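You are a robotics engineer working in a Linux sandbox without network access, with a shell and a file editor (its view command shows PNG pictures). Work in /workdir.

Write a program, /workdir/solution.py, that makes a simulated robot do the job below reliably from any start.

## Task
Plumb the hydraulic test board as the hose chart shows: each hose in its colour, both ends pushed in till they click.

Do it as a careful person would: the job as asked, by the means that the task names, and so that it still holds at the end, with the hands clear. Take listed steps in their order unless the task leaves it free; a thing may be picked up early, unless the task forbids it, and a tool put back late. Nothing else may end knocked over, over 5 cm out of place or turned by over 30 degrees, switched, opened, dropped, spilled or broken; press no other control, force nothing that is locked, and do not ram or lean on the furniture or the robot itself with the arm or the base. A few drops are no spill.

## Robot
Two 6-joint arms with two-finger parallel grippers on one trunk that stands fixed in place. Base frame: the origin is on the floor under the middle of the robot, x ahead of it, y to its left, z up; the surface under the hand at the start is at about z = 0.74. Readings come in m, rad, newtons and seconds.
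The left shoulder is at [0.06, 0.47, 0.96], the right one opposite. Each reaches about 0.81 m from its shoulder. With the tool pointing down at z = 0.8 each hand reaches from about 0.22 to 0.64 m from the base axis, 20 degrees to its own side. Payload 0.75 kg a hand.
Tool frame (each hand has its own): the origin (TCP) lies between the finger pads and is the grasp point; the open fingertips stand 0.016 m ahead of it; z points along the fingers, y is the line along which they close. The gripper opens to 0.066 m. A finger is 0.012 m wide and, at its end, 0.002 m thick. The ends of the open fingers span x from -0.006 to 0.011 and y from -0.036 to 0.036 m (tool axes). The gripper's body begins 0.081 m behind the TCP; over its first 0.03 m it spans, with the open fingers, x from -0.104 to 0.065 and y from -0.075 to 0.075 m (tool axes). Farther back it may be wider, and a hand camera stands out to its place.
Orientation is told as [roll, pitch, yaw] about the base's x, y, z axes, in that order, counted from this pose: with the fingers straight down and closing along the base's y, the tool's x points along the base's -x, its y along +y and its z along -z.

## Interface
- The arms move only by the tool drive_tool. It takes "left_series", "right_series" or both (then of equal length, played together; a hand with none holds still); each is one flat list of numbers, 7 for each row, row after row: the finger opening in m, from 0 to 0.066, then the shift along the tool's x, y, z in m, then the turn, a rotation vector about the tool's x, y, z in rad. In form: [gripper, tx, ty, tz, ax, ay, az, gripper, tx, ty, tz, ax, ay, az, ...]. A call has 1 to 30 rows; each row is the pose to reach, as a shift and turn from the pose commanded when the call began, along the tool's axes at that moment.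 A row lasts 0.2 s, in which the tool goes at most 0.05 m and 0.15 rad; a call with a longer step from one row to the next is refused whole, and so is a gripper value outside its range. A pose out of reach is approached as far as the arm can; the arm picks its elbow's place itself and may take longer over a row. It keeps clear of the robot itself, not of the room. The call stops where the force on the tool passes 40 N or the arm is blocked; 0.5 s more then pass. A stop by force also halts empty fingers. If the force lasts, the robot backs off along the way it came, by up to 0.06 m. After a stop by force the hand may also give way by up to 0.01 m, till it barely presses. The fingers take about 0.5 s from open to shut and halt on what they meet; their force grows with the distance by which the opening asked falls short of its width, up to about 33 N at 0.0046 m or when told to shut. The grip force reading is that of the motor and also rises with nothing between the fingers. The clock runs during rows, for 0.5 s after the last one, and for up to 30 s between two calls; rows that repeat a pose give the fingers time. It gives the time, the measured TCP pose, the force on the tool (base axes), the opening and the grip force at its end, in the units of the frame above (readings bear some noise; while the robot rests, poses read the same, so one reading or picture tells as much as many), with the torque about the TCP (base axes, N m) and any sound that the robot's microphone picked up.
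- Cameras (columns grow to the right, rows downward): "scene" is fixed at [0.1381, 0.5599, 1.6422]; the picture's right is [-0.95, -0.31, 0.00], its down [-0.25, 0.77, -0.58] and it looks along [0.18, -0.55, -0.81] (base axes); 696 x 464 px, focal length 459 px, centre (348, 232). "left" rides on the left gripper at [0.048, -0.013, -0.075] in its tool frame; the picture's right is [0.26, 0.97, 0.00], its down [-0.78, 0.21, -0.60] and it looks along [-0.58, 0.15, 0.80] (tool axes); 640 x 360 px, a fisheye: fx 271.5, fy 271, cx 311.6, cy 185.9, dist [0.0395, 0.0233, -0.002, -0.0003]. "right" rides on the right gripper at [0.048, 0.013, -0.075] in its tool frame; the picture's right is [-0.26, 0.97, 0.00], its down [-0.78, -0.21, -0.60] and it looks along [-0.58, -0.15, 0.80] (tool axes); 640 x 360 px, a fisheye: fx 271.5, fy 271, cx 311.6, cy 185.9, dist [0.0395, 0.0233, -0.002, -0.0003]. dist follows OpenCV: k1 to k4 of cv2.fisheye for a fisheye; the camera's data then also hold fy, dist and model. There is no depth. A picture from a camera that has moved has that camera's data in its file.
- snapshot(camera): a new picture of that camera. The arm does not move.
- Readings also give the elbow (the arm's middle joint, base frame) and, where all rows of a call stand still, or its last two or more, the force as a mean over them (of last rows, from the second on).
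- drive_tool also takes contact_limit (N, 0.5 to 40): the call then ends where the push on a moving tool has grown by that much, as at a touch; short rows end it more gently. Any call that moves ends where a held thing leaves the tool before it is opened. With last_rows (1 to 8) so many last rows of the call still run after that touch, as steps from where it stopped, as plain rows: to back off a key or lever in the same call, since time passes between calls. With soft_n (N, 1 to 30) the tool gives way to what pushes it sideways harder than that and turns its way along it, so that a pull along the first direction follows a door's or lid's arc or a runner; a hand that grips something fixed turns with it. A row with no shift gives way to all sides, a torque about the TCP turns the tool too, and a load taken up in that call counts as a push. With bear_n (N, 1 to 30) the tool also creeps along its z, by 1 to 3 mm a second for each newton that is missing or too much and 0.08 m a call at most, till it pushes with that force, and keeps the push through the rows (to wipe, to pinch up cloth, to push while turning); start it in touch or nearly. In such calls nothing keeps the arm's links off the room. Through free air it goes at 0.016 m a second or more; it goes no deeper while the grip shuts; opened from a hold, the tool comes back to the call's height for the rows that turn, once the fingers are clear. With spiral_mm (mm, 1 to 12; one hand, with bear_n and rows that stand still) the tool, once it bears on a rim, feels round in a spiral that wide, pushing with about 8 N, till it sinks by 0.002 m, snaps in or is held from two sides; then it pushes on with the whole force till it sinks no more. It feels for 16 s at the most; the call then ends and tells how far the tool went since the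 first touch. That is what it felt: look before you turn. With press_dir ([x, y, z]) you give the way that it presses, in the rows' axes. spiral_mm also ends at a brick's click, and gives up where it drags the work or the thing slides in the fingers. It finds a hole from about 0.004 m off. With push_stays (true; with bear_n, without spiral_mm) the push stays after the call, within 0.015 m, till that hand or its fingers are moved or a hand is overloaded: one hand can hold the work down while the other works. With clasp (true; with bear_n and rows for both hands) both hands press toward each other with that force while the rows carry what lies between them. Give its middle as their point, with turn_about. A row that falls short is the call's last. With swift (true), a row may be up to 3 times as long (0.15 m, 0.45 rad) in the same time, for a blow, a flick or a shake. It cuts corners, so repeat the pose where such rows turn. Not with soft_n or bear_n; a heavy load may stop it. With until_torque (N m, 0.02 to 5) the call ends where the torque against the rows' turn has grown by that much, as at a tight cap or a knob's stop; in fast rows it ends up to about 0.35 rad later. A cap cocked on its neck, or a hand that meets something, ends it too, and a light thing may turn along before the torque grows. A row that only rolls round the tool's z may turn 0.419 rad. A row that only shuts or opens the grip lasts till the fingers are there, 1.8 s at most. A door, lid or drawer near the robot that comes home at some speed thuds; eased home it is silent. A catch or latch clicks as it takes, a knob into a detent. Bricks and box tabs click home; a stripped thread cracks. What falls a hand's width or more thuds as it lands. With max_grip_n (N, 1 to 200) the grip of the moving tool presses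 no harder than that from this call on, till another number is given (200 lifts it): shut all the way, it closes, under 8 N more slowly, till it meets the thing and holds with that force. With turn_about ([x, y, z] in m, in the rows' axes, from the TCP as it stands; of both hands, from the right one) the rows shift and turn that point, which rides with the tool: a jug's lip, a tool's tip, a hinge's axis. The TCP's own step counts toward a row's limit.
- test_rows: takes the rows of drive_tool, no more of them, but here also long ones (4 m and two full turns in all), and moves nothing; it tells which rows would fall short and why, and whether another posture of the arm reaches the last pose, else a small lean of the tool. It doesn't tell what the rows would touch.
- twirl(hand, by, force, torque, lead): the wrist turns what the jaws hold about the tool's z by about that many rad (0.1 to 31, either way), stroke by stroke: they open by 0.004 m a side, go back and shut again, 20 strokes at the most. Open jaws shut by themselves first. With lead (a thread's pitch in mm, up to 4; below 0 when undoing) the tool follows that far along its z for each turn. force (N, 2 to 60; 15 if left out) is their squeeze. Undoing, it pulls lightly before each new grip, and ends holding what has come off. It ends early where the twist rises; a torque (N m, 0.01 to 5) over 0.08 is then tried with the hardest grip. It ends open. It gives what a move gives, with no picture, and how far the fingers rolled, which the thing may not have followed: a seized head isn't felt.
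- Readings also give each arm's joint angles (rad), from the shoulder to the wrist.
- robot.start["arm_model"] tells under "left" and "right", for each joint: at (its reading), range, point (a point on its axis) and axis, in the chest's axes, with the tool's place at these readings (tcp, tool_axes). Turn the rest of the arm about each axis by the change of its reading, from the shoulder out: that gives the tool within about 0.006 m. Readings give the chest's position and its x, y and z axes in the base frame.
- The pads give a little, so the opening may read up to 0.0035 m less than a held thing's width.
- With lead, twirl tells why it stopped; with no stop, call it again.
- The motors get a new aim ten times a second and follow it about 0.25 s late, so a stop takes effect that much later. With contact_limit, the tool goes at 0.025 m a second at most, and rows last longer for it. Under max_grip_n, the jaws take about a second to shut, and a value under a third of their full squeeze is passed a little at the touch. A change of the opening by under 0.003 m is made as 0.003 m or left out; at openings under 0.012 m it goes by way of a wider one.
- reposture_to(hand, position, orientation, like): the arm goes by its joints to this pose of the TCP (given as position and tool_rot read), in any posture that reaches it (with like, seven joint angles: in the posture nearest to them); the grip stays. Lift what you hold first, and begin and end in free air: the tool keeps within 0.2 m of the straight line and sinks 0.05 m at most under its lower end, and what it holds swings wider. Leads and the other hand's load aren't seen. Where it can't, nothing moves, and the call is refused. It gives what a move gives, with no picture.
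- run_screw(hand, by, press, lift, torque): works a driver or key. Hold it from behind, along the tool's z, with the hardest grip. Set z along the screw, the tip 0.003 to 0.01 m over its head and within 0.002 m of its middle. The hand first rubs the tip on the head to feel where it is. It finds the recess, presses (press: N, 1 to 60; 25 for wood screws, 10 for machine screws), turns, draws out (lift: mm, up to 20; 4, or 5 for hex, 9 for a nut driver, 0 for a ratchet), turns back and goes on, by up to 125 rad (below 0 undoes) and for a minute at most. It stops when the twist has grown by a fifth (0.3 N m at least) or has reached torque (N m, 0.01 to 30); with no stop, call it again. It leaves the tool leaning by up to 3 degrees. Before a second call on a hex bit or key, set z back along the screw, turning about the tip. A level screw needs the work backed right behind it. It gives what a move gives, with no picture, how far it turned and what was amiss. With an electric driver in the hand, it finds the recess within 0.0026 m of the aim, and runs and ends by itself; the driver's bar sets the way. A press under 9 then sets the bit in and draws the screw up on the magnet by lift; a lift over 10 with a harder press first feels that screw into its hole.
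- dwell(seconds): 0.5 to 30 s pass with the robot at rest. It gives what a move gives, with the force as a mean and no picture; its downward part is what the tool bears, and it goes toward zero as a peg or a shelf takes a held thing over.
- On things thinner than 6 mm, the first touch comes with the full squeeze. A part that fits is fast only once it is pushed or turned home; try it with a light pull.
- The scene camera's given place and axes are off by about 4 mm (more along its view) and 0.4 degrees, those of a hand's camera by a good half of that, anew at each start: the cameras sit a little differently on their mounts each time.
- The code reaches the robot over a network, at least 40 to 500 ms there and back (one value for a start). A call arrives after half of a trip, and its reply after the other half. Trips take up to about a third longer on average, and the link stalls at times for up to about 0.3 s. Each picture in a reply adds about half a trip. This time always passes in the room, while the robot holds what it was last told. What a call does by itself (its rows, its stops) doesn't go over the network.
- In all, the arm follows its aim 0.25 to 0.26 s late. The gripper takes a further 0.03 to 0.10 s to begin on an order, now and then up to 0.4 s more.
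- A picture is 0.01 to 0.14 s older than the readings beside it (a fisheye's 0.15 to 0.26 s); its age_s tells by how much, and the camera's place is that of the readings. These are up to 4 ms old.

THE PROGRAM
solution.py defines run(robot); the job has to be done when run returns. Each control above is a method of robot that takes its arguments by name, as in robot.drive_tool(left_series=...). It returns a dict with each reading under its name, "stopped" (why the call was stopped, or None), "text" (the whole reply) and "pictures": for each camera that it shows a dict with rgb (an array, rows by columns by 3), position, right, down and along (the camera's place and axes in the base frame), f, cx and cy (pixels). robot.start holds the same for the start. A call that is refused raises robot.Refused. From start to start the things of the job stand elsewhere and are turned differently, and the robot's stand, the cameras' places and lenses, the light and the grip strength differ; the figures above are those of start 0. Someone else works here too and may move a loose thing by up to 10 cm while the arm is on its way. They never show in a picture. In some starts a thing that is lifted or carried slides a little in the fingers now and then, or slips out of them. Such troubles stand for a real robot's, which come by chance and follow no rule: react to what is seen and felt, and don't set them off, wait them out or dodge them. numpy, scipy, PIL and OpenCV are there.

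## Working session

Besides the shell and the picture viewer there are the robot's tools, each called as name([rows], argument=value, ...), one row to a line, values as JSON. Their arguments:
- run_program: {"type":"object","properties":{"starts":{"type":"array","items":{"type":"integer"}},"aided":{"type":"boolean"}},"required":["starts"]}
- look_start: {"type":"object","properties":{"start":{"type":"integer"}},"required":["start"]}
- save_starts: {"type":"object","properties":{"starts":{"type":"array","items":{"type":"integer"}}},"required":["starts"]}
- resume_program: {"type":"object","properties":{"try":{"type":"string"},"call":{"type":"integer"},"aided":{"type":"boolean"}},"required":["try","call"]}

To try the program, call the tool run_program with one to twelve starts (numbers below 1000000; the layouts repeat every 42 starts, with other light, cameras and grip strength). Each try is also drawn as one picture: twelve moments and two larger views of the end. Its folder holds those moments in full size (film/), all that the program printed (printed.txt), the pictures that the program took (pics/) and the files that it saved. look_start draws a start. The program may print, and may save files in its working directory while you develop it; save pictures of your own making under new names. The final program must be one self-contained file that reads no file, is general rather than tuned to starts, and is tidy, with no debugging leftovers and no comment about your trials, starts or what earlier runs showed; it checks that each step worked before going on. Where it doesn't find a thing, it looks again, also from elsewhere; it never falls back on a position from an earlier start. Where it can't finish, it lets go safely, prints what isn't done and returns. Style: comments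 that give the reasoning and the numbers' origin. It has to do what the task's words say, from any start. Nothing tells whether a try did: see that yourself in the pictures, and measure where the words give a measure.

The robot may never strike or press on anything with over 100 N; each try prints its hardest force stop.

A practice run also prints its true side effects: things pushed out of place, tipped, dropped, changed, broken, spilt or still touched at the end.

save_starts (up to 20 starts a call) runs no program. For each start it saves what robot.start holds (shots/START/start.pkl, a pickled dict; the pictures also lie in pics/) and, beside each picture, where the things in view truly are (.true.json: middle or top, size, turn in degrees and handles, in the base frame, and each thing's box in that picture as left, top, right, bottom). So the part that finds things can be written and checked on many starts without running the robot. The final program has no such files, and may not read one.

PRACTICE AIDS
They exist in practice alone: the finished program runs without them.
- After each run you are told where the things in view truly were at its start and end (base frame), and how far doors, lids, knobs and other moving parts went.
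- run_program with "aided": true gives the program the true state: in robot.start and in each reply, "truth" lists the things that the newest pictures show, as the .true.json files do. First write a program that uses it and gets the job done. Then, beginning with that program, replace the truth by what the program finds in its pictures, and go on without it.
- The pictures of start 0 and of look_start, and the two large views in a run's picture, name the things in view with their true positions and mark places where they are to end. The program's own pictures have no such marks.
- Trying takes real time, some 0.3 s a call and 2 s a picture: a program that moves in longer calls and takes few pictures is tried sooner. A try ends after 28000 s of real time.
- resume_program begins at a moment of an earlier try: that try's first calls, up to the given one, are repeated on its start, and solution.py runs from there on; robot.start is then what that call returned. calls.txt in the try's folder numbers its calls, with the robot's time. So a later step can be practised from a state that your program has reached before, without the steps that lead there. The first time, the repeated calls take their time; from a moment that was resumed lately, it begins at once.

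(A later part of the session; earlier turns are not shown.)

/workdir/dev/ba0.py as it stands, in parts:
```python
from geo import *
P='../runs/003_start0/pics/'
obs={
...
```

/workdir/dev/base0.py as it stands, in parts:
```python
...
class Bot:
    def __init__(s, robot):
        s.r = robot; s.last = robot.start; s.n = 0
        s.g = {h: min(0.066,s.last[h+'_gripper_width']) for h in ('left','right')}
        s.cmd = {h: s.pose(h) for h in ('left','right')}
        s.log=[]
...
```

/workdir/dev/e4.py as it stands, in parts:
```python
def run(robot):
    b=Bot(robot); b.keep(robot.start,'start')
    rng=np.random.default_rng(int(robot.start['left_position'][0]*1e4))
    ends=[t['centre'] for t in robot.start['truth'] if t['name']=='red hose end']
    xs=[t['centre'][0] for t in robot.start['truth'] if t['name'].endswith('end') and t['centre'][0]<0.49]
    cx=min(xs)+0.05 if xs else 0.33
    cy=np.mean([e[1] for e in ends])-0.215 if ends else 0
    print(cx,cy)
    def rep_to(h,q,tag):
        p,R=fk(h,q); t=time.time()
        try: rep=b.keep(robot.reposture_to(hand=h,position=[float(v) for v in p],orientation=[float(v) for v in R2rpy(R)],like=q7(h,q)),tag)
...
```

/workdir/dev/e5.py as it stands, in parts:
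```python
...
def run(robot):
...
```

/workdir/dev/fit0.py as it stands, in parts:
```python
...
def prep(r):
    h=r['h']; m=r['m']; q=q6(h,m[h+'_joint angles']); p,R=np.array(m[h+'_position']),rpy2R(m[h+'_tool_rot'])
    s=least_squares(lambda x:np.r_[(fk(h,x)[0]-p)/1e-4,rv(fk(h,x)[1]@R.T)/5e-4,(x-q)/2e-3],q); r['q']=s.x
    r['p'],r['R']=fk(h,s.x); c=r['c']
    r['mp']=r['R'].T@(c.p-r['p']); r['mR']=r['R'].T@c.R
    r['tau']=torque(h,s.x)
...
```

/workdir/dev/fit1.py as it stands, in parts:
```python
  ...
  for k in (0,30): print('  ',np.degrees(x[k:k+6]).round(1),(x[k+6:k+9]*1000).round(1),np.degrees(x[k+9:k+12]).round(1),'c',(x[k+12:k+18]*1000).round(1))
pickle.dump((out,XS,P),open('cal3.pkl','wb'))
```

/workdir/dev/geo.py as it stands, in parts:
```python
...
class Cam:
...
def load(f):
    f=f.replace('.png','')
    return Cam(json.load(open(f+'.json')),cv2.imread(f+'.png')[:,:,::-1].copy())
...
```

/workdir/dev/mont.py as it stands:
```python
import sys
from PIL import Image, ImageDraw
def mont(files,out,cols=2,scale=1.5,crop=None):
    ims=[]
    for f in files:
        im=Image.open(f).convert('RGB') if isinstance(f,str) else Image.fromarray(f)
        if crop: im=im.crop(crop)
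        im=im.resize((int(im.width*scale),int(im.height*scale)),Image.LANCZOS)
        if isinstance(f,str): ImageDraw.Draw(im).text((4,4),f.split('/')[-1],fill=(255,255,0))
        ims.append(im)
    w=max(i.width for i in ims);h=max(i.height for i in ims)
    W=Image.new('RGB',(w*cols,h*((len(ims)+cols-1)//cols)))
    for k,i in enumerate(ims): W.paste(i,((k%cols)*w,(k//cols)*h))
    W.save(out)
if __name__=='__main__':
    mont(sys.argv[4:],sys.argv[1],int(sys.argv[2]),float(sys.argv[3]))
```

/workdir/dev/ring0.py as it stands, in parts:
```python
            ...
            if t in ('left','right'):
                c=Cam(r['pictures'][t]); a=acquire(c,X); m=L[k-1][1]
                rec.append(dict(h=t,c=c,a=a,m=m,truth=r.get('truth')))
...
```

```bash
mkdir -p /workdir/src && cd /workdir/src && cat > 10_geometry.py <<'EOF'
import copy
import itertools

import cv2
import numpy as np
from scipy.spatial.transform import Rotation
from scipy.special import erf

UP = np.array([0.0, 0.0, 1.0])
DOWN = -UP
DEG = np.pi / 180


def unit(v):
    v = np.asarray(v, float)
    return v / (np.linalg.norm(v, axis=-1, keepdims=True) + 1e-12)


def norm(v):
    return np.linalg.norm(v, axis=-1)


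def dot(a, b):
    return np.sum(a * b, axis=-1)


def turn(vector):
    """Rotation matrix of a rotation vector."""
    return cv2.Rodrigues(np.asarray(vector, float))[0]


def turn_vector(matrix):
    return Rotation.from_matrix(matrix).as_rotvec()


def about(axis, angle):
    """Rotation matrices about x (0), y (1) or z (2), for one angle or an array of them."""
    angle = np.asarray(angle, float)
    m = np.zeros(angle.shape + (3, 3))
    i, j = (axis + 1) % 3, (axis + 2) % 3
    m[..., axis, axis] = 1
    m[..., i, i] = m[..., j, j] = np.cos(angle)
    m[..., j, i] = np.sin(angle)
    m[..., i, j] = -m[..., j, i]
    return m


def heading(angle):
    angle = np.asarray(angle, float)
    return np.stack([np.cos(angle), np.sin(angle), 0 * angle], -1)


def azimuth(v):
    return np.arctan2(v[..., 1], v[..., 0])


def leaning(direction, lean):
    """Tool axes that point `lean` off the vertical toward azimuth `direction`, camera side low."""
    return about(2, direction) @ about(1, -lean) @ TOOL_DOWN


def robust_fit(residuals, x, rounds=4, scale=1.5):
    """Gauss-Newton with Cauchy weights; residuals come in units of their own scatter."""
    x = np.array(x, float)
    for _ in range(rounds):
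        r = residuals(x)
        jac = np.stack([(residuals(x + 1e-6 * e) - r) / 1e-6 for e in np.eye(len(x))], 1)
        step = np.linalg.lstsq(jac, -r, rcond=None)[0] if np.median(np.abs(r)) > 3 * scale else 0 * x
        for _ in range(4):
            w = 1 / (1 + ((r + jac @ step) / scale) ** 2)
            step = -np.linalg.solve(jac.T @ (jac * w[:, None]) + 1e-6 * np.eye(len(x)), jac.T @ (w * r))
        x += step
    return x


# ------------------------------------------------------------------ arm kinematics
# Link sizes and joint ranges are those of robot.start["arm_model"].  The wrist's three axes
# meet in a point, so the inverse is in closed form.  Joints here: yaw, shoulder, elbow,
# forearm roll, wrist pitch, tool roll, counted in the right arm's sense for both arms.

TOOL_DOWN = np.diag([-1.0, 1.0, -1.0])
TOOL_IN_WRIST = np.array([[0.0, 0, 1], [0, 1, 0], [-1, 0, 0]])
UPPER_ARM, UPPER_ARM_KINK = np.hypot(0.06, 0.3), np.arctan2(0.06, 0.3)
FOREARM, HAND = 0.3, 0.1997
JOINT_MIN = np.array([-3.054, -1.815, 0.035, -3.054, -1.833, -3.054])
JOINT_MAX = np.array([3.054, 1.222, 3.107, 3.054, 2.199, 3.054])


def chain(shoulder, q):
    """Elbow, wrist, TCP and tool axes for joint angles q (..., 6)."""
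    q = np.asarray(q, float)
    yaw = about(2, q[..., 0])
    elbow = shoulder + UPPER_ARM * (yaw @ about(1, q[..., 1] + UPPER_ARM_KINK))[..., 2]
    fore = yaw @ about(1, q[..., 1] + q[..., 2] - np.pi / 2)
    wrist = elbow + FOREARM * fore[..., 0]
    axes = fore @ about(0, q[..., 3]) @ about(1, q[..., 4]) @ about(0, q[..., 5]) @ TOOL_IN_WRIST
    return elbow, wrist, wrist + HAND * axes[..., 2], axes


def inverse(shoulder, position, axes):
    """Both wrist postures (..., 2, 6) for a tool pose, elbow up; NaN where it is out of reach."""
    w = position - HAND * axes[..., 2] - shoulder
    out, far = np.hypot(w[..., 0], w[..., 1]), norm(w)
    with np.errstate(invalid="ignore"):
        upper = np.arctan2(out, w[..., 2]) - np.arccos(
            (UPPER_ARM ** 2 + far ** 2 - FOREARM ** 2) / (2 * UPPER_ARM * far))
    fore = np.arctan2(out - UPPER_ARM * np.sin(upper), w[..., 2] - UPPER_ARM * np.cos(upper))
    yaw, lift = azimuth(w), upper - UPPER_ARM_KINK
    m = np.swapaxes(about(2, yaw) @ about(1, fore - np.pi / 2), -1, -2) @ axes @ TOOL_IN_WRIST.T
    pitch = np.arccos(np.clip(m[..., 0, 0], -1, 1))
    return np.stack([np.stack([yaw, lift, fore - lift, np.arctan2(s * m[..., 1, 0], -s * m[..., 2, 0]),
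                               s * pitch, np.arctan2(s * m[..., 0, 1], s * m[..., 0, 2])], -1)
                     for s in (1, -1)], -2)


def nearest_posture(shoulder, position, axes, like):
    """The posture for one pose that continues from `like` (angles may run past +-pi)."""
    both = like + (inverse(shoulder, position, axes) - like + np.pi) % (2 * np.pi) - np.pi
    return both[np.argmin(np.nan_to_num(np.abs(both - like).sum(-1), nan=99))]


def jacobian(shoulder, q):
    """TCP velocity (rows 0-2) and spin (rows 3-5) for unit speed of each joint."""
    elbow, wrist, tcp, axes = chain(shoulder, q)
    yaw = about(2, q[0])
    rolled = yaw @ about(1, q[1] + q[2] - np.pi / 2) @ about(0, q[3])
    hinges = np.array([UP, yaw[:, 1], yaw[:, 1], rolled[:, 0], rolled[:, 1], axes[:, 2]])
    return np.r_[np.cross(hinges, tcp - np.array([shoulder, shoulder, elbow, wrist, wrist, wrist])).T, hinges.T]
EOF
cat > 20_board.py <<'EOF'


# ------------------------------------------------------------------ the job
# Board frame: origin under the middle of the manifold's row of ports, x away from the robot,
# y along the row, z as in the base frame.  The sizes are the board's own, measured from
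# calibrated hand-camera pictures; where the board stands is found anew in each run.

TABLE_Z, PLATE_Z, PORT_Z = 0.74, 0.748, 0.78
PORTS = {name: (0.0, 0.038 * (3.5 - i)) for i, name in enumerate("PT123456")}
PORTS.update({"pump": (0.110, 0.130), "tank": (0.180, 0.105),
              "boom base": (0.085, 0.035), "boom rod": (0.155, 0.035),
              "stick base": (0.085, -0.045), "stick rod": (0.155, -0.045),
              "bucket base": (0.085, -0.125), "bucket rod": (0.155, -0.125)})
PORT_NAMES = list(PORTS)
PORT_POINTS = np.array([(*xy, PORT_Z) for xy in PORTS.values()])
RING_INNER, RING_OUTER = 0.0045, 0.0075     # the brass ring round each port

# The hose chart, from left to right.
CHART = [("red", "P", "pump"), ("blue", "T", "tank"),
         ("yellow", "1", "boom base"), ("yellow", "2", "boom rod"),
         ("green", "3", "stick base"), ("green", "4", "stick rod"),
         ("white", "5", "bucket base"), ("white", "6", "bucket rod")]

# A plug, by distance back from its tip: steel nipple, brass hexagon collar, coloured
# hexagon body, taper.  The hexagons' radii are to their corners.
NIPPLE_END, COLLAR_END, BODY_END, PLUG_LENGTH = 0.009, 0.014, 0.0305, 0.036
NIPPLE_R, COLLAR_R, BODY_R, HOSE_R = 0.0025, 0.007, 0.0063, 0.002
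HOSE_LENGTH = 0.257                         # between the two plugs


class Board:
    def __init__(self):
        self.place = np.array([0.34, 0.0, 0.0])     # x, y, yaw; a first guess of where to look

    def to_base(self, points, place=None):
        x, y, yaw = self.place if place is None else place
        return np.asarray(points, float) @ about(2, yaw).T + [x, y, 0]

    def from_base(self, points):
        x, y, yaw = self.place
        return (np.asarray(points, float) - [x, y, 0]) @ about(2, yaw)

    def port(self, name):
        return self.to_base((*PORTS[name], PORT_Z))
EOF
cat > 30_view.py <<'EOF'


# ------------------------------------------------------------------ pictures

def ramp(x, zero, one):
    return np.clip((x - zero) / (one - zero), 0, 1)


class View:
    """One hand-camera picture and the place it was taken from."""

    def __init__(self, picture):
        self.rgb = np.asarray(picture["rgb"])
        self.position = np.array(picture["position"], float)
        u, _, vt = np.linalg.svd(np.array([picture["right"], picture["down"], picture["along"]], float).T)
        self.axes = u @ vt
        self.focal = np.array([picture["f"], picture.get("fy", picture["f"])], float)
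        self.centre = np.array([picture["cx"], picture["cy"]], float)
        self.lens = [float(k) for k in picture["dist"]]
        self.free = np.ones(self.rgb.shape[:2], np.float32)     # 0 where the fingers hide the view
        self.gains = np.ones(3)
        self.maps = {}

    def placed(self, position, axes):
        other = copy.copy(self)
        other.position, other.axes = position, axes
        return other

    def stretch(self, angle):
        a, k = angle * angle, self.lens
        return 1 + a * (k[0] + a * (k[1] + a * (k[2] + a * k[3])))

    def project(self, points):
        q = ((points - self.position) @ self.axes).astype(np.result_type(points, np.float32))
        r = np.hypot(q[..., 0], q[..., 1]) + 1e-9
        angle = np.arctan2(r, q[..., 2])
        return self.centre + self.focal * q[..., :2] * (angle * self.stretch(angle) / r)[..., None]

    def rays(self, pixels):
        xy = (np.asarray(pixels, float) - self.centre) / self.focal
        angle = bent = norm(xy) + 1e-9
        for _ in range(8):
            angle = bent / self.stretch(angle)
        return np.concatenate([xy * (np.sin(angle) / bent)[..., None], np.cos(angle)[..., None]], -1) @ self.axes.T

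    def on_level(self, pixels, z):
        rays = self.rays(pixels)
        return self.position + rays * ((z - self.position[2]) / np.minimum(rays[..., 2], -1e-3))[..., None]

    def read(self, image, pixels):
        """Bilinear samples of an image at pixels of any shape; zero outside it."""
        flat = pixels.reshape(-1, 2).astype(np.float32)
        padded = np.zeros((-(-len(flat) // 512) * 512, 2), np.float32)
        padded[:len(flat)] = flat
        values = cv2.remap(image, padded.reshape(-1, 512, 2), None, cv2.INTER_LINEAR)
        return values.reshape(len(padded), -1)[:len(flat)].reshape(pixels.shape[:-1] + image.shape[2:])

    def sees(self, points):
        return self.read(self.free, self.project(points))

    def hide_fingers(self, opening, tcp, axes):
        h, w = self.free.shape
        # The lens draws a circle of about 315 px radius; the corners outside it are black.
        self.free = (np.hypot(*np.meshgrid(np.arange(w) - w / 2, np.arange(h) - h / 2)) < 312).astype(np.float32)
        for side in (-1, 1):
            for piece in finger_pieces(opening, side):
                a, b = piece[:, None, None], piece[None, :, None]
                edges = (a + (b - a) * np.linspace(0, 1, 5)[:, None]).reshape(-1, 3)
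                outline = cv2.convexHull(np.round(self.project(tcp + edges @ axes.T)).astype(np.int32))
                cv2.fillConvexPoly(self.free, outline, 0)

    def balanced(self):
        if "rgb" not in self.maps:
            self.maps["rgb"] = cv2.GaussianBlur(self.rgb.astype(np.float32), (0, 0), 0.6) * np.float32(self.gains / 255)
        return self.maps["rgb"]

    def lab(self):
        if "lab" not in self.maps:
            self.maps["lab"] = cv2.cvtColor(np.clip(self.balanced(), 0, 1), cv2.COLOR_RGB2Lab)
        return self.maps["lab"]

    def colour(self, name):
        """How well each pixel fits a material, 0 to 1.  Hue and saturation carry the decision,
        since the faces of one plug differ by a factor of three in brightness."""
        if name not in self.maps:
            hue, sat, value = cv2.split(cv2.cvtColor(self.balanced() + 0.02, cv2.COLOR_RGB2HSV))

            def near(middle, full, none):
                return ramp(np.abs((hue - middle + 180) % 360 - 180), none, full)

            lit = ramp(value, 0.08, 0.16)
            self.maps[name] = {
                "red": lambda: near(0, 12, 24) * ramp(sat, 0.25, 0.45) * lit,
                "blue": lambda: near(224, 18, 35) * ramp(sat, 0.35, 0.55) * lit,
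                "green": lambda: near(132, 25, 50) * ramp(sat, 0.22, 0.4) * lit,
                "yellow": lambda: near(48, 8, 16) * ramp(sat, 0.42, 0.62) * lit,
                "white": lambda: ramp(sat, 0.27, 0.15) * ramp(value, 0.25, 0.45),
                # A collar face that mirrors a lamp is pale and very bright.
                "brass": lambda: near(46, 16, 28) * np.maximum(
                    ramp(sat, 0.35, 0.58) * lit, ramp(value, 0.85, 0.98) * ramp(sat, 0.08, 0.2)),
                "steel": lambda: ramp(sat, 0.38, 0.2),
            }[name]().astype(np.float32)
        return self.maps[name]


def finger_pieces(opening, side):
    """Convex pieces of one finger in the tool frame, from sections (z, x from, x to, thickness)."""
    rings = [np.array([(x, side * (opening / 2 + y), z) for x in (x0, x1) for y in (0, thick)])
             for z, x0, x1, thick in FINGER_SECTIONS]
    return [np.r_[a, b] for a, b in zip(rings, rings[1:])]


FINGER_SECTIONS = [(0.0155, -0.002, 0.009, 0.002), (-0.03, -0.0095, 0.02, 0.019),
                   (-0.04, -0.011, 0.022, 0.036), (-0.075, -0.016, 0.024, 0.042)]


# ------------------------------------------------------------------ ports

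def level_patch(view, centre, half, step):
    """Brassiness of the picture, laid out on the level of the ports round `centre`."""
    if "ring" not in view.maps:
        # Green less blue is high on brass, and near zero or below on all that surrounds a port.
        g, b = view.rgb[..., 1].astype(np.float32), view.rgb[..., 2].astype(np.float32)
        view.maps["ring"] = (g - b) / (g + b + 40)
    span = step * np.arange(-half, half + 1)
    pixels = view.project(centre + np.stack([*np.meshgrid(span, span), np.zeros((len(span),) * 2)], -1))
    return view.read(view.maps["ring"], pixels), view.read(view.free, pixels)


def ring_pattern(step, blur):
    half = round((RING_OUTER + 0.0021) / step)
    r = step * np.hypot(*np.mgrid[-half:half + 1, -half:half + 1])
    return (erf((r - RING_INNER) / blur) - erf((r - RING_OUTER) / blur)).astype(np.float32) / 2, half


def find_rings(view, middle):
    """All ring-like spots on the level of the ports, best first."""
    step, half = 0.001, 330
    patch, free = level_patch(view, middle, half, step)
    pattern, n = ring_pattern(step, 0.0014)
    fit = cv2.matchTemplate(patch, pattern, cv2.TM_CCOEFF_NORMED)
    zero_mean = pattern - pattern.mean()
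    depth = cv2.matchTemplate(patch, zero_mean / (zero_mean ** 2).sum(), cv2.TM_CCORR)
    fit[(depth < 0.04) | (free[n:-n, n:-n] < 0.5)] = 0
    rows, cols = np.nonzero((fit == cv2.dilate(fit, np.ones((11, 11)))) & (fit > 0.55))
    best = np.argsort(-fit[rows, cols])[:40]
    return middle + step * np.c_[cols[best] + n - half, rows[best] + n - half, 0 * best]


def measure_rings(view, ports, reach):
    """Indices and pixels of the ports' rings that show within `reach` of where they should."""
    step = 0.0004
    pattern, n = ring_pattern(step, 0.001)
    half = n + round(reach / step)
    indices, pixels = [], []
    for k, port in enumerate(ports):
        offset = view.position - port
        # Skip rings that are under about 3 px deep in the picture.
        if offset[2] <= 0 or dot(offset, offset) / offset[2] > 0.75:
            continue
        patch, free = level_patch(view, port, half, step)
        fit = cv2.matchTemplate(patch, pattern, cv2.TM_CCOEFF_NORMED)
        i, j = np.unravel_index(fit.argmax(), fit.shape)
        if fit[i, j] < 0.72 or min(i, j) == 0 or max(i, j) == len(fit) - 1:
            continue
        if free[i:i + 2 * n + 1, j:j + 2 * n + 1][pattern > 0.3].min() < 0.5:
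            continue
        fine = [(a - c) / (2 * (a + c - 2 * b)) for a, b, c in (fit[i, j - 1:j + 2], fit[i - 1:i + 2, j])]
        indices.append(k)
        pixels.append(view.project(port + step * np.array([j + fine[0] + n - half, i + fine[1] + n - half, 0])))
    return np.array(indices, int), np.reshape(pixels, (-1, 2))


def resect(view, points, pixels):
    """The view moved so that the points fall on the pixels."""
    def moved(x):
        return view.placed(view.position + x[:3], turn(x[3:]) @ view.axes)

    def residuals(x):
        return np.r_[(moved(x).project(points) - pixels).ravel(), x[:3] / 0.1, x[3:] / 0.3]

    return moved(robust_fit(residuals, np.zeros(6), rounds=6, scale=3))


def recognise_ports(view, ports):
    """Tell which ring is which port while the camera's turn is still up to 10 degrees off.
    Any two rings taken for two ports fix a similarity; the one that explains most rings wins."""
    rings = find_rings(view, ports.mean(0))
    seen, model = rings[:, 0] + 1j * rings[:, 1], ports[:, 0] + 1j * ports[:, 1]
    guesses = []
    for a, b in itertools.combinations(range(min(len(seen), 14)), 2):
        factor = (seen[a] - seen[b]) / (model[:, None] - model + 1e-9)
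        for i, j in zip(*np.nonzero((np.abs(np.log(np.abs(factor))) < 0.3) & (np.abs(np.angle(factor)) < 0.5))):
            miss = np.abs((seen[a] + factor[i, j] * (model - model[i]))[:, None] - seen)
            guesses.append((np.exp(-(miss.min(1) / 0.008) ** 2).sum(), miss.argmin(1), miss.min(1) < 0.012))
    best = np.zeros(0, int), np.zeros((0, 2))
    for _, ring_of, matched in sorted(guesses, key=lambda g: -g[0])[:5]:
        indices, pixels, trial = np.nonzero(matched)[0], view.project(rings[ring_of[matched]]), view
        for reach in (0.008, 0.003):
            if len(indices) >= 4:
                trial = resect(trial, ports[indices], pixels)
                indices, pixels = measure_rings(trial, ports, reach)
        # The manifold's ports alone are evenly spaced and could be miscounted by one.
        if len(indices) > len(best[0]) and (indices >= 8).sum() >= 2:
            best = indices, pixels
    return best
EOF
cat > 40_plugs.py <<'EOF'


# ------------------------------------------------------------------ plugs
# A plug is found by laying its outline over the pictures.  The outline is a set of point pairs,
# one just inside and one just outside an edge; a pair counts where the inside has the right
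# material and the outside differs from it.

class Plug:
    def __init__(self, tip, axis, score=0.0, roll=0.0):
        self.tip, self.axis, self.score, self.roll = np.array(tip, float), unit(axis), score, roll

    def at(self, back):
        return self.tip - back * self.axis

    @property
    def middle(self):
        return self.at(PLUG_LENGTH / 2)


BODY, BRASS, STEEL = range(3)


def outline_table():
    """Rows: distance from the tip, radius, is it a hexagon, angle round the axis from the line of
    sight, the edge's normal (to the side, toward the tip), material inside, weight, rim or not."""
    rows = []
    for s in (-1, 1):
        side = s * np.pi / 2
        rows += [(b, BODY_R, 1, side, s, 0, BODY, 1, 0) for b in (0.0165, 0.02, 0.0235, 0.027, 0.0297)]
        rows += [(b, r, 0, side, 0.87 * s, -0.5, BODY, 1, 0) for b, r in ((0.0325, 0.0051), (0.0348, 0.0038))]
        rows += [(0.0395, HOSE_R + 0.0002, 0, side, s, 0, BODY, 0.7, 0)]
        rows += [(b, COLLAR_R, 1, side, s, 0, BRASS, 1, 0) for b in (0.0105, 0.0125)]
        rows += [(b, NIPPLE_R, 0, side, s, 0, STEEL, 1, 0) for b in (0.0035, 0.006)]
        rows += [(COLLAR_END, 0.0064, 0, s * a * DEG, 0, -1, BRASS, 1, 0) for a in (12, 38)]
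        rows += [(NIPPLE_END, 0.0066, 0, s * a * DEG, 0, 1, BRASS, 1, 1) for a in (36, 54)]
    rows += [(0.0, 0.0, 0, 0, 0, 1, STEEL, 2, 0)]
    return np.array(rows, np.float32).T


OUTLINE = outline_table()


def outline_fit(view, colour, tips, axes, rolls, blur):
    """Per hypothesis: the weighted sum of good pairs, and of pairs that can be seen at all."""
    back, radius, hexagon, angle, aside, ahead, material, weight, rim = OUTLINE
    sight = view.position - (tips - PLUG_LENGTH / 2 * axes)
    distance = norm(sight)
    sight = sight / distance[:, None]
    facing = dot(sight, axes)
    toward = unit(sight - facing[:, None] * axes)
    across = np.cross(axes, toward)
    # A hexagon looks between 0.87 and 1 times as wide as it is from corner to corner.
    level = unit(np.cross(axes, [0.02, 0.01, 1.0]))
    phase = np.arctan2(dot(np.cross(level, across), axes), dot(level, across)) - rolls
    width = np.cos((phase + np.pi / 6) % (np.pi / 3) - np.pi / 6)
    r = radius * (1 + hexagon * (width[:, None] - 1))
    # Seen from ahead, the collar's outline is the far rim of its face.
    near = r * np.cos(angle) * np.where((rim > 0) & (facing[:, None] > 0), -1, 1)
    gap = np.maximum(blur, 1.3 * distance / view.focal[0])[:, None] * np.where(material == STEEL, 0.8, 1)
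    gap = np.minimum(gap, np.where(material == BODY, 0.004, 0.0025))
    lengthwise = unit(axes - facing[:, None] * sight)

    def mix(*terms):
        return sum(k[..., None].astype(np.float32) * v[:, None].astype(np.float32) for k, v in terms)

    edge = tips[:, None].astype(np.float32) + mix((-back, axes), (near, toward), (r * np.sin(angle), across))
    normal = mix((gap * aside, across), (gap * ahead, lengthwise))
    inside, outside = view.project(edge - normal), view.project(edge + normal)
    key = ("stack", colour)
    if key not in view.maps:
        view.maps[key] = np.dstack([view.colour(colour), view.colour("brass"), view.colour("steel"), view.free])
    a, b = view.read(view.maps[key], inside), view.read(view.maps[key], outside)
    pick = np.arange(len(back)), material.astype(int)
    step = view.read(view.lab(), inside) - view.read(view.lab(), outside)
    contrast = np.sqrt(dot(step, step))
    right, also = a[:, pick[0], pick[1]], b[:, pick[0], pick[1]]
    good = right * (0.7 * contrast / (contrast + 14) + 0.3 * (1 - also)) / 0.8
    seen = weight * a[..., 3] * ramp(np.abs(facing), 0.97, 0.85)[:, None]
    return (good * seen).sum(1), seen.sum(1)


def plug_scores(views, colour, tips, axes, rolls, blur):
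    """About 0.8 for a plug in plain view; what is hidden counts as a middling 0.3."""
    good, seen = np.sum([outline_fit(v, colour, tips, axes, rolls, blur) for v in views], 0)
    whole = OUTLINE[7].sum()
    missing = 0.2 * whole + 0.25 * (len(views) * whole - seen)
    return (good + 0.3 * missing) / (seen + missing)


def refine_plug(views, colour, plug, spread, swing, penalty=None, rounds=12, count=160):
    """Cross-entropy search round `plug`: `spread` in metres, `swing` in radians."""
    rng = np.random.default_rng(0)
    frame = np.linalg.svd(plug.axis[None])[2][1:]
    mean = np.r_[plug.middle, 0, 0, plug.roll]
    cov = np.diag(np.r_[np.ones(3) * spread, swing, swing, 0.4] ** 2)
    floor = np.diag(np.r_[np.ones(3) * 0.0001, 0.004, 0.004, 0.02] ** 2)

    def poses(x):
        axes = unit(plug.axis + x[:, 3:5] @ frame)
        return x[:, :3] + axes * PLUG_LENGTH / 2, axes, x[:, 5]

    for k in range(rounds):
        x = rng.multivariate_normal(mean, cov + floor, count)
        x[0] = mean
        tips, axes, rolls = poses(x)
        value = plug_scores(views, colour, tips, axes, rolls, max(0.0006, np.max(spread) * 0.7 ** (k + 1)))
        if penalty:
            value = value - penalty(tips, axes)
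        best = x[np.argsort(-value)[:count // 7]]
        cov = 0.35 * cov + 0.65 * (best - mean).T @ (best - mean) / len(best)
        mean = best.mean(0)
    tips, axes, rolls = poses(mean[None])
    return Plug(tips[0], axes[0], float(plug_scores(views, colour, tips, axes, rolls, 0.0008)[0]), rolls[0])


def plug_seeds(view, colour, level):
    """Pixels inside patches of the colour that are as thick as a plug and have brass beside them."""
    depth = cv2.distanceTransform((view.colour(colour) * view.free > 0.45).astype(np.uint8), cv2.DIST_L2, 5)
    brass = cv2.distanceTransform((view.colour("brass") < 0.45).astype(np.uint8), cv2.DIST_L2, 5)
    rows, cols = np.nonzero(depth > 1.5)
    pixels = np.c_[cols, rows].astype(float)
    size = norm(view.on_level(pixels, level) - view.position) / view.focal[0]    # metres a pixel
    thick = depth[rows, cols] * size
    keep = np.nonzero((thick > 0.0032) & (brass[rows, cols] * size < 0.016) & (size < 0.0018))[0]
    seeds = []
    for k in keep[np.argsort(-np.minimum(thick[keep], 0.006) + 0.1 * np.abs(brass[rows, cols] * size - 0.008)[keep])]:
        if depth[rows[k], cols[k]] > 0:
            seeds.append(pixels[k])
            cv2.circle(depth, (int(cols[k]), int(rows[k])), int(0.005 / size[k]), 0, -1)
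    return np.reshape(seeds, (-1, 2))


def find_plugs(views, colour, levels, dips, allowed, penalty=None, most=6):
    """Plugs of a colour whose middle is near one of `levels` and that point down by about one
    of `dips`, among the places that `allowed` passes; best first."""
    turns = heading(np.arange(18) * 20 * DEG)
    directions = np.concatenate([np.cos(d) * turns[::1 if d < 1 else 2] + np.sin(d) * DOWN for d in dips])
    points = [v.on_level(plug_seeds(v, colour, np.mean(levels))[:, None], np.array(levels)) for v in views]
    points = np.concatenate([p.reshape(-1, 3) for p in points])
    points = points[allowed(points)][:700] if len(points) else points
    if not len(points):
        return []
    axes = np.tile(directions, (len(points), 1))
    tips = np.repeat(points, len(directions), 0) + 0.022 * axes
    value = np.concatenate([plug_scores(views, colour, tips[k:k + 4000], axes[k:k + 4000], 0.26, 0.0028)
                            for k in range(0, len(tips), 4000)])
    if penalty:
        value -= penalty(tips, axes)
    found = []
    for _ in range(2 * most):
        k = int(np.argmax(value))
        if value[k] < 0.33:
            break
        plug = refine_plug(views, colour, Plug(tips[k], axes[k]), 0.003, 0.2, penalty, count=120)
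        value[(norm(tips - 0.018 * axes - (tips[k] - 0.018 * axes[k])) < 0.012) & (axes @ axes[k] > 0)] = 0
        found.append(plug)
    best = []
    for plug in sorted(found, key=lambda p: -p.score):
        if all(norm(plug.middle - other.middle) > 0.011 for other in best):
            best.append(plug)
    return best[:most]
EOF
cd ../dev; cat > t.py <<'EOF'
import glob,pickle,time
exec(''.join(open(f).read() for f in sorted(glob.glob('../src/[1-4]*.py'))))
import fit0,geo
from mont import mont
from geo import Cam
np.set_printoptions(precision=4,suppress=True)
out,XS,P=pickle.load(open('cal3.pkl','rb')); x=XS[0]
def views(f):
    L=pickle.load(open(f'../runs/{f}/log.pkl','rb')); o=[]
    for t,r in L:
        if 'left_position' in r: m=r
        for h in ('left','right'):
            if h in r['pictures']:
                d=dict(h=h,m=m,c=Cam(r['pictures'][h])); xx=x[:30] if h=='left' else x[30:60]
                fit0.prep(d); c=fit0.model(d,xx,1); v=View(r['pictures'][h]).placed(c.p,c.R)
                R=c.R@d['mR'].T@turn(xx[9:12]).T; v.hide_fingers(m[h+'_gripper_width'],c.p-R@(d['mp']+xx[6:9]),R); o.append(v)
    return o
def draw(v,plugs):
    im=cv2.resize(v.rgb,None,fx=1.5,fy=1.5,interpolation=cv2.INTER_CUBIC)
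    cs,_=cv2.findContours(cv2.resize(v.free,None,fx=1.5,fy=1.5).astype(np.uint8),cv2.RETR_LIST,cv2.CHAIN_APPROX_NONE); cv2.drawContours(im,cs,-1,(255,0,255))
    for p in plugs:
        a,b=[tuple(((v.project(p.at(s))+0.5)*1.5-0.5).round().astype(int)) for s in (0,0.036)]
        cv2.line(im,a,b,(0,255,255)); cv2.circle(im,a,2,(255,0,255)); cv2.putText(im,'%.2f'%p.score,b,0,0.45,(0,0,0))
    return im
V3=views('003_start0'); V4=views('004_start0')
al=[]
for vs in ([V3[-1],V3[-2]],[V3[-2]],[V3[2]]):
  pl=[]
  for col in ('red','yellow','green','white'):
    t=time.time(); f=find_plugs(vs,col,[0.746],[0],lambda p:p[:,1]>0.18,lambda t,a:((t[:,2]-0.746)/0.02)**2+(a[:,2]/0.5)**2)
    print(col,'%.1fs'%(time.time()-t),[(p.middle.round(4).tolist(),round(float(azimuth(p.axis))/DEG),round(p.score,2)) for p in f[:3]]); pl+=f
  al.append(draw(vs[0],pl))
mont([al[0],al[2],draw(V4[3],[]),draw(V4[4],[])],'../v/a.png',2,1)
EOF
python3 t.py
```

```text
red 0.1s [([0.2497, 0.2213, 0.7466], -177, 0.7), ([0.2705, 0.2264, 0.7469], 23, 0.41)]
yellow 0.3s [([0.2536, 0.2622, 0.7464], -178, 0.67), ([0.2666, 0.2628, 0.747], 3, 0.56), ([0.5354, 0.2693, 0.7443], 6, 0.45)]
green 0.1s [([0.3161, 0.3077, 0.7443], 174, 0.68), ([0.5987, 0.2765, 0.7454], -25, 0.36), ([0.3315, 0.3081, 0.7456], 7, 0.28)]
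white 0.1s [([0.2813, 0.365, 0.7453], 172, 0.7), ([0.293, 0.3633, 0.7462], -6, 0.47), ([0.355, 0.7418, 0.7469], 115, 0.39)]
red 0.0s [([0.2501, 0.2214, 0.7463], -177, 0.57), ([0.2651, 0.2229, 0.7469], 4, 0.46)]
yellow 0.1s [([0.2535, 0.2622, 0.7458], -179, 0.57), ([0.3341, 0.6134, 0.7447], -86, 0.38), ([0.3348, 0.6332, 0.7456], 87, 0.37)]
green 0.0s [([0.3158, 0.3079, 0.7459], 174, 0.66), ([0.3304, 0.3059, 0.746], -8, 0.31)]
white 0.0s [([0.2814, 0.3643, 0.7472], 173, 0.7), ([0.2927, 0.3634, 0.7461], -7, 0.41), ([0.3253, 0.744, 0.7458], 37, 0.36)]
red 0.1s [([0.2477, 0.222, 0.746], -180, 0.68), ([0.5396, 0.225, 0.7453], -2, 0.6), ([0.5281, 0.2242, 0.746], -180, 0.38)]
yellow 0.1s [([0.2522, 0.2625, 0.746], -180, 0.69)]
green 0.0s [([0.3146, 0.3084, 0.7453], 173, 0.69), ([0.3284, 0.3071, 0.7454], -3, 0.4)]
white 0.0s [([0.2802, 0.3658, 0.746], 175, 0.62), ([0.2933, 0.364, 0.7461], -11, 0.44)]
```

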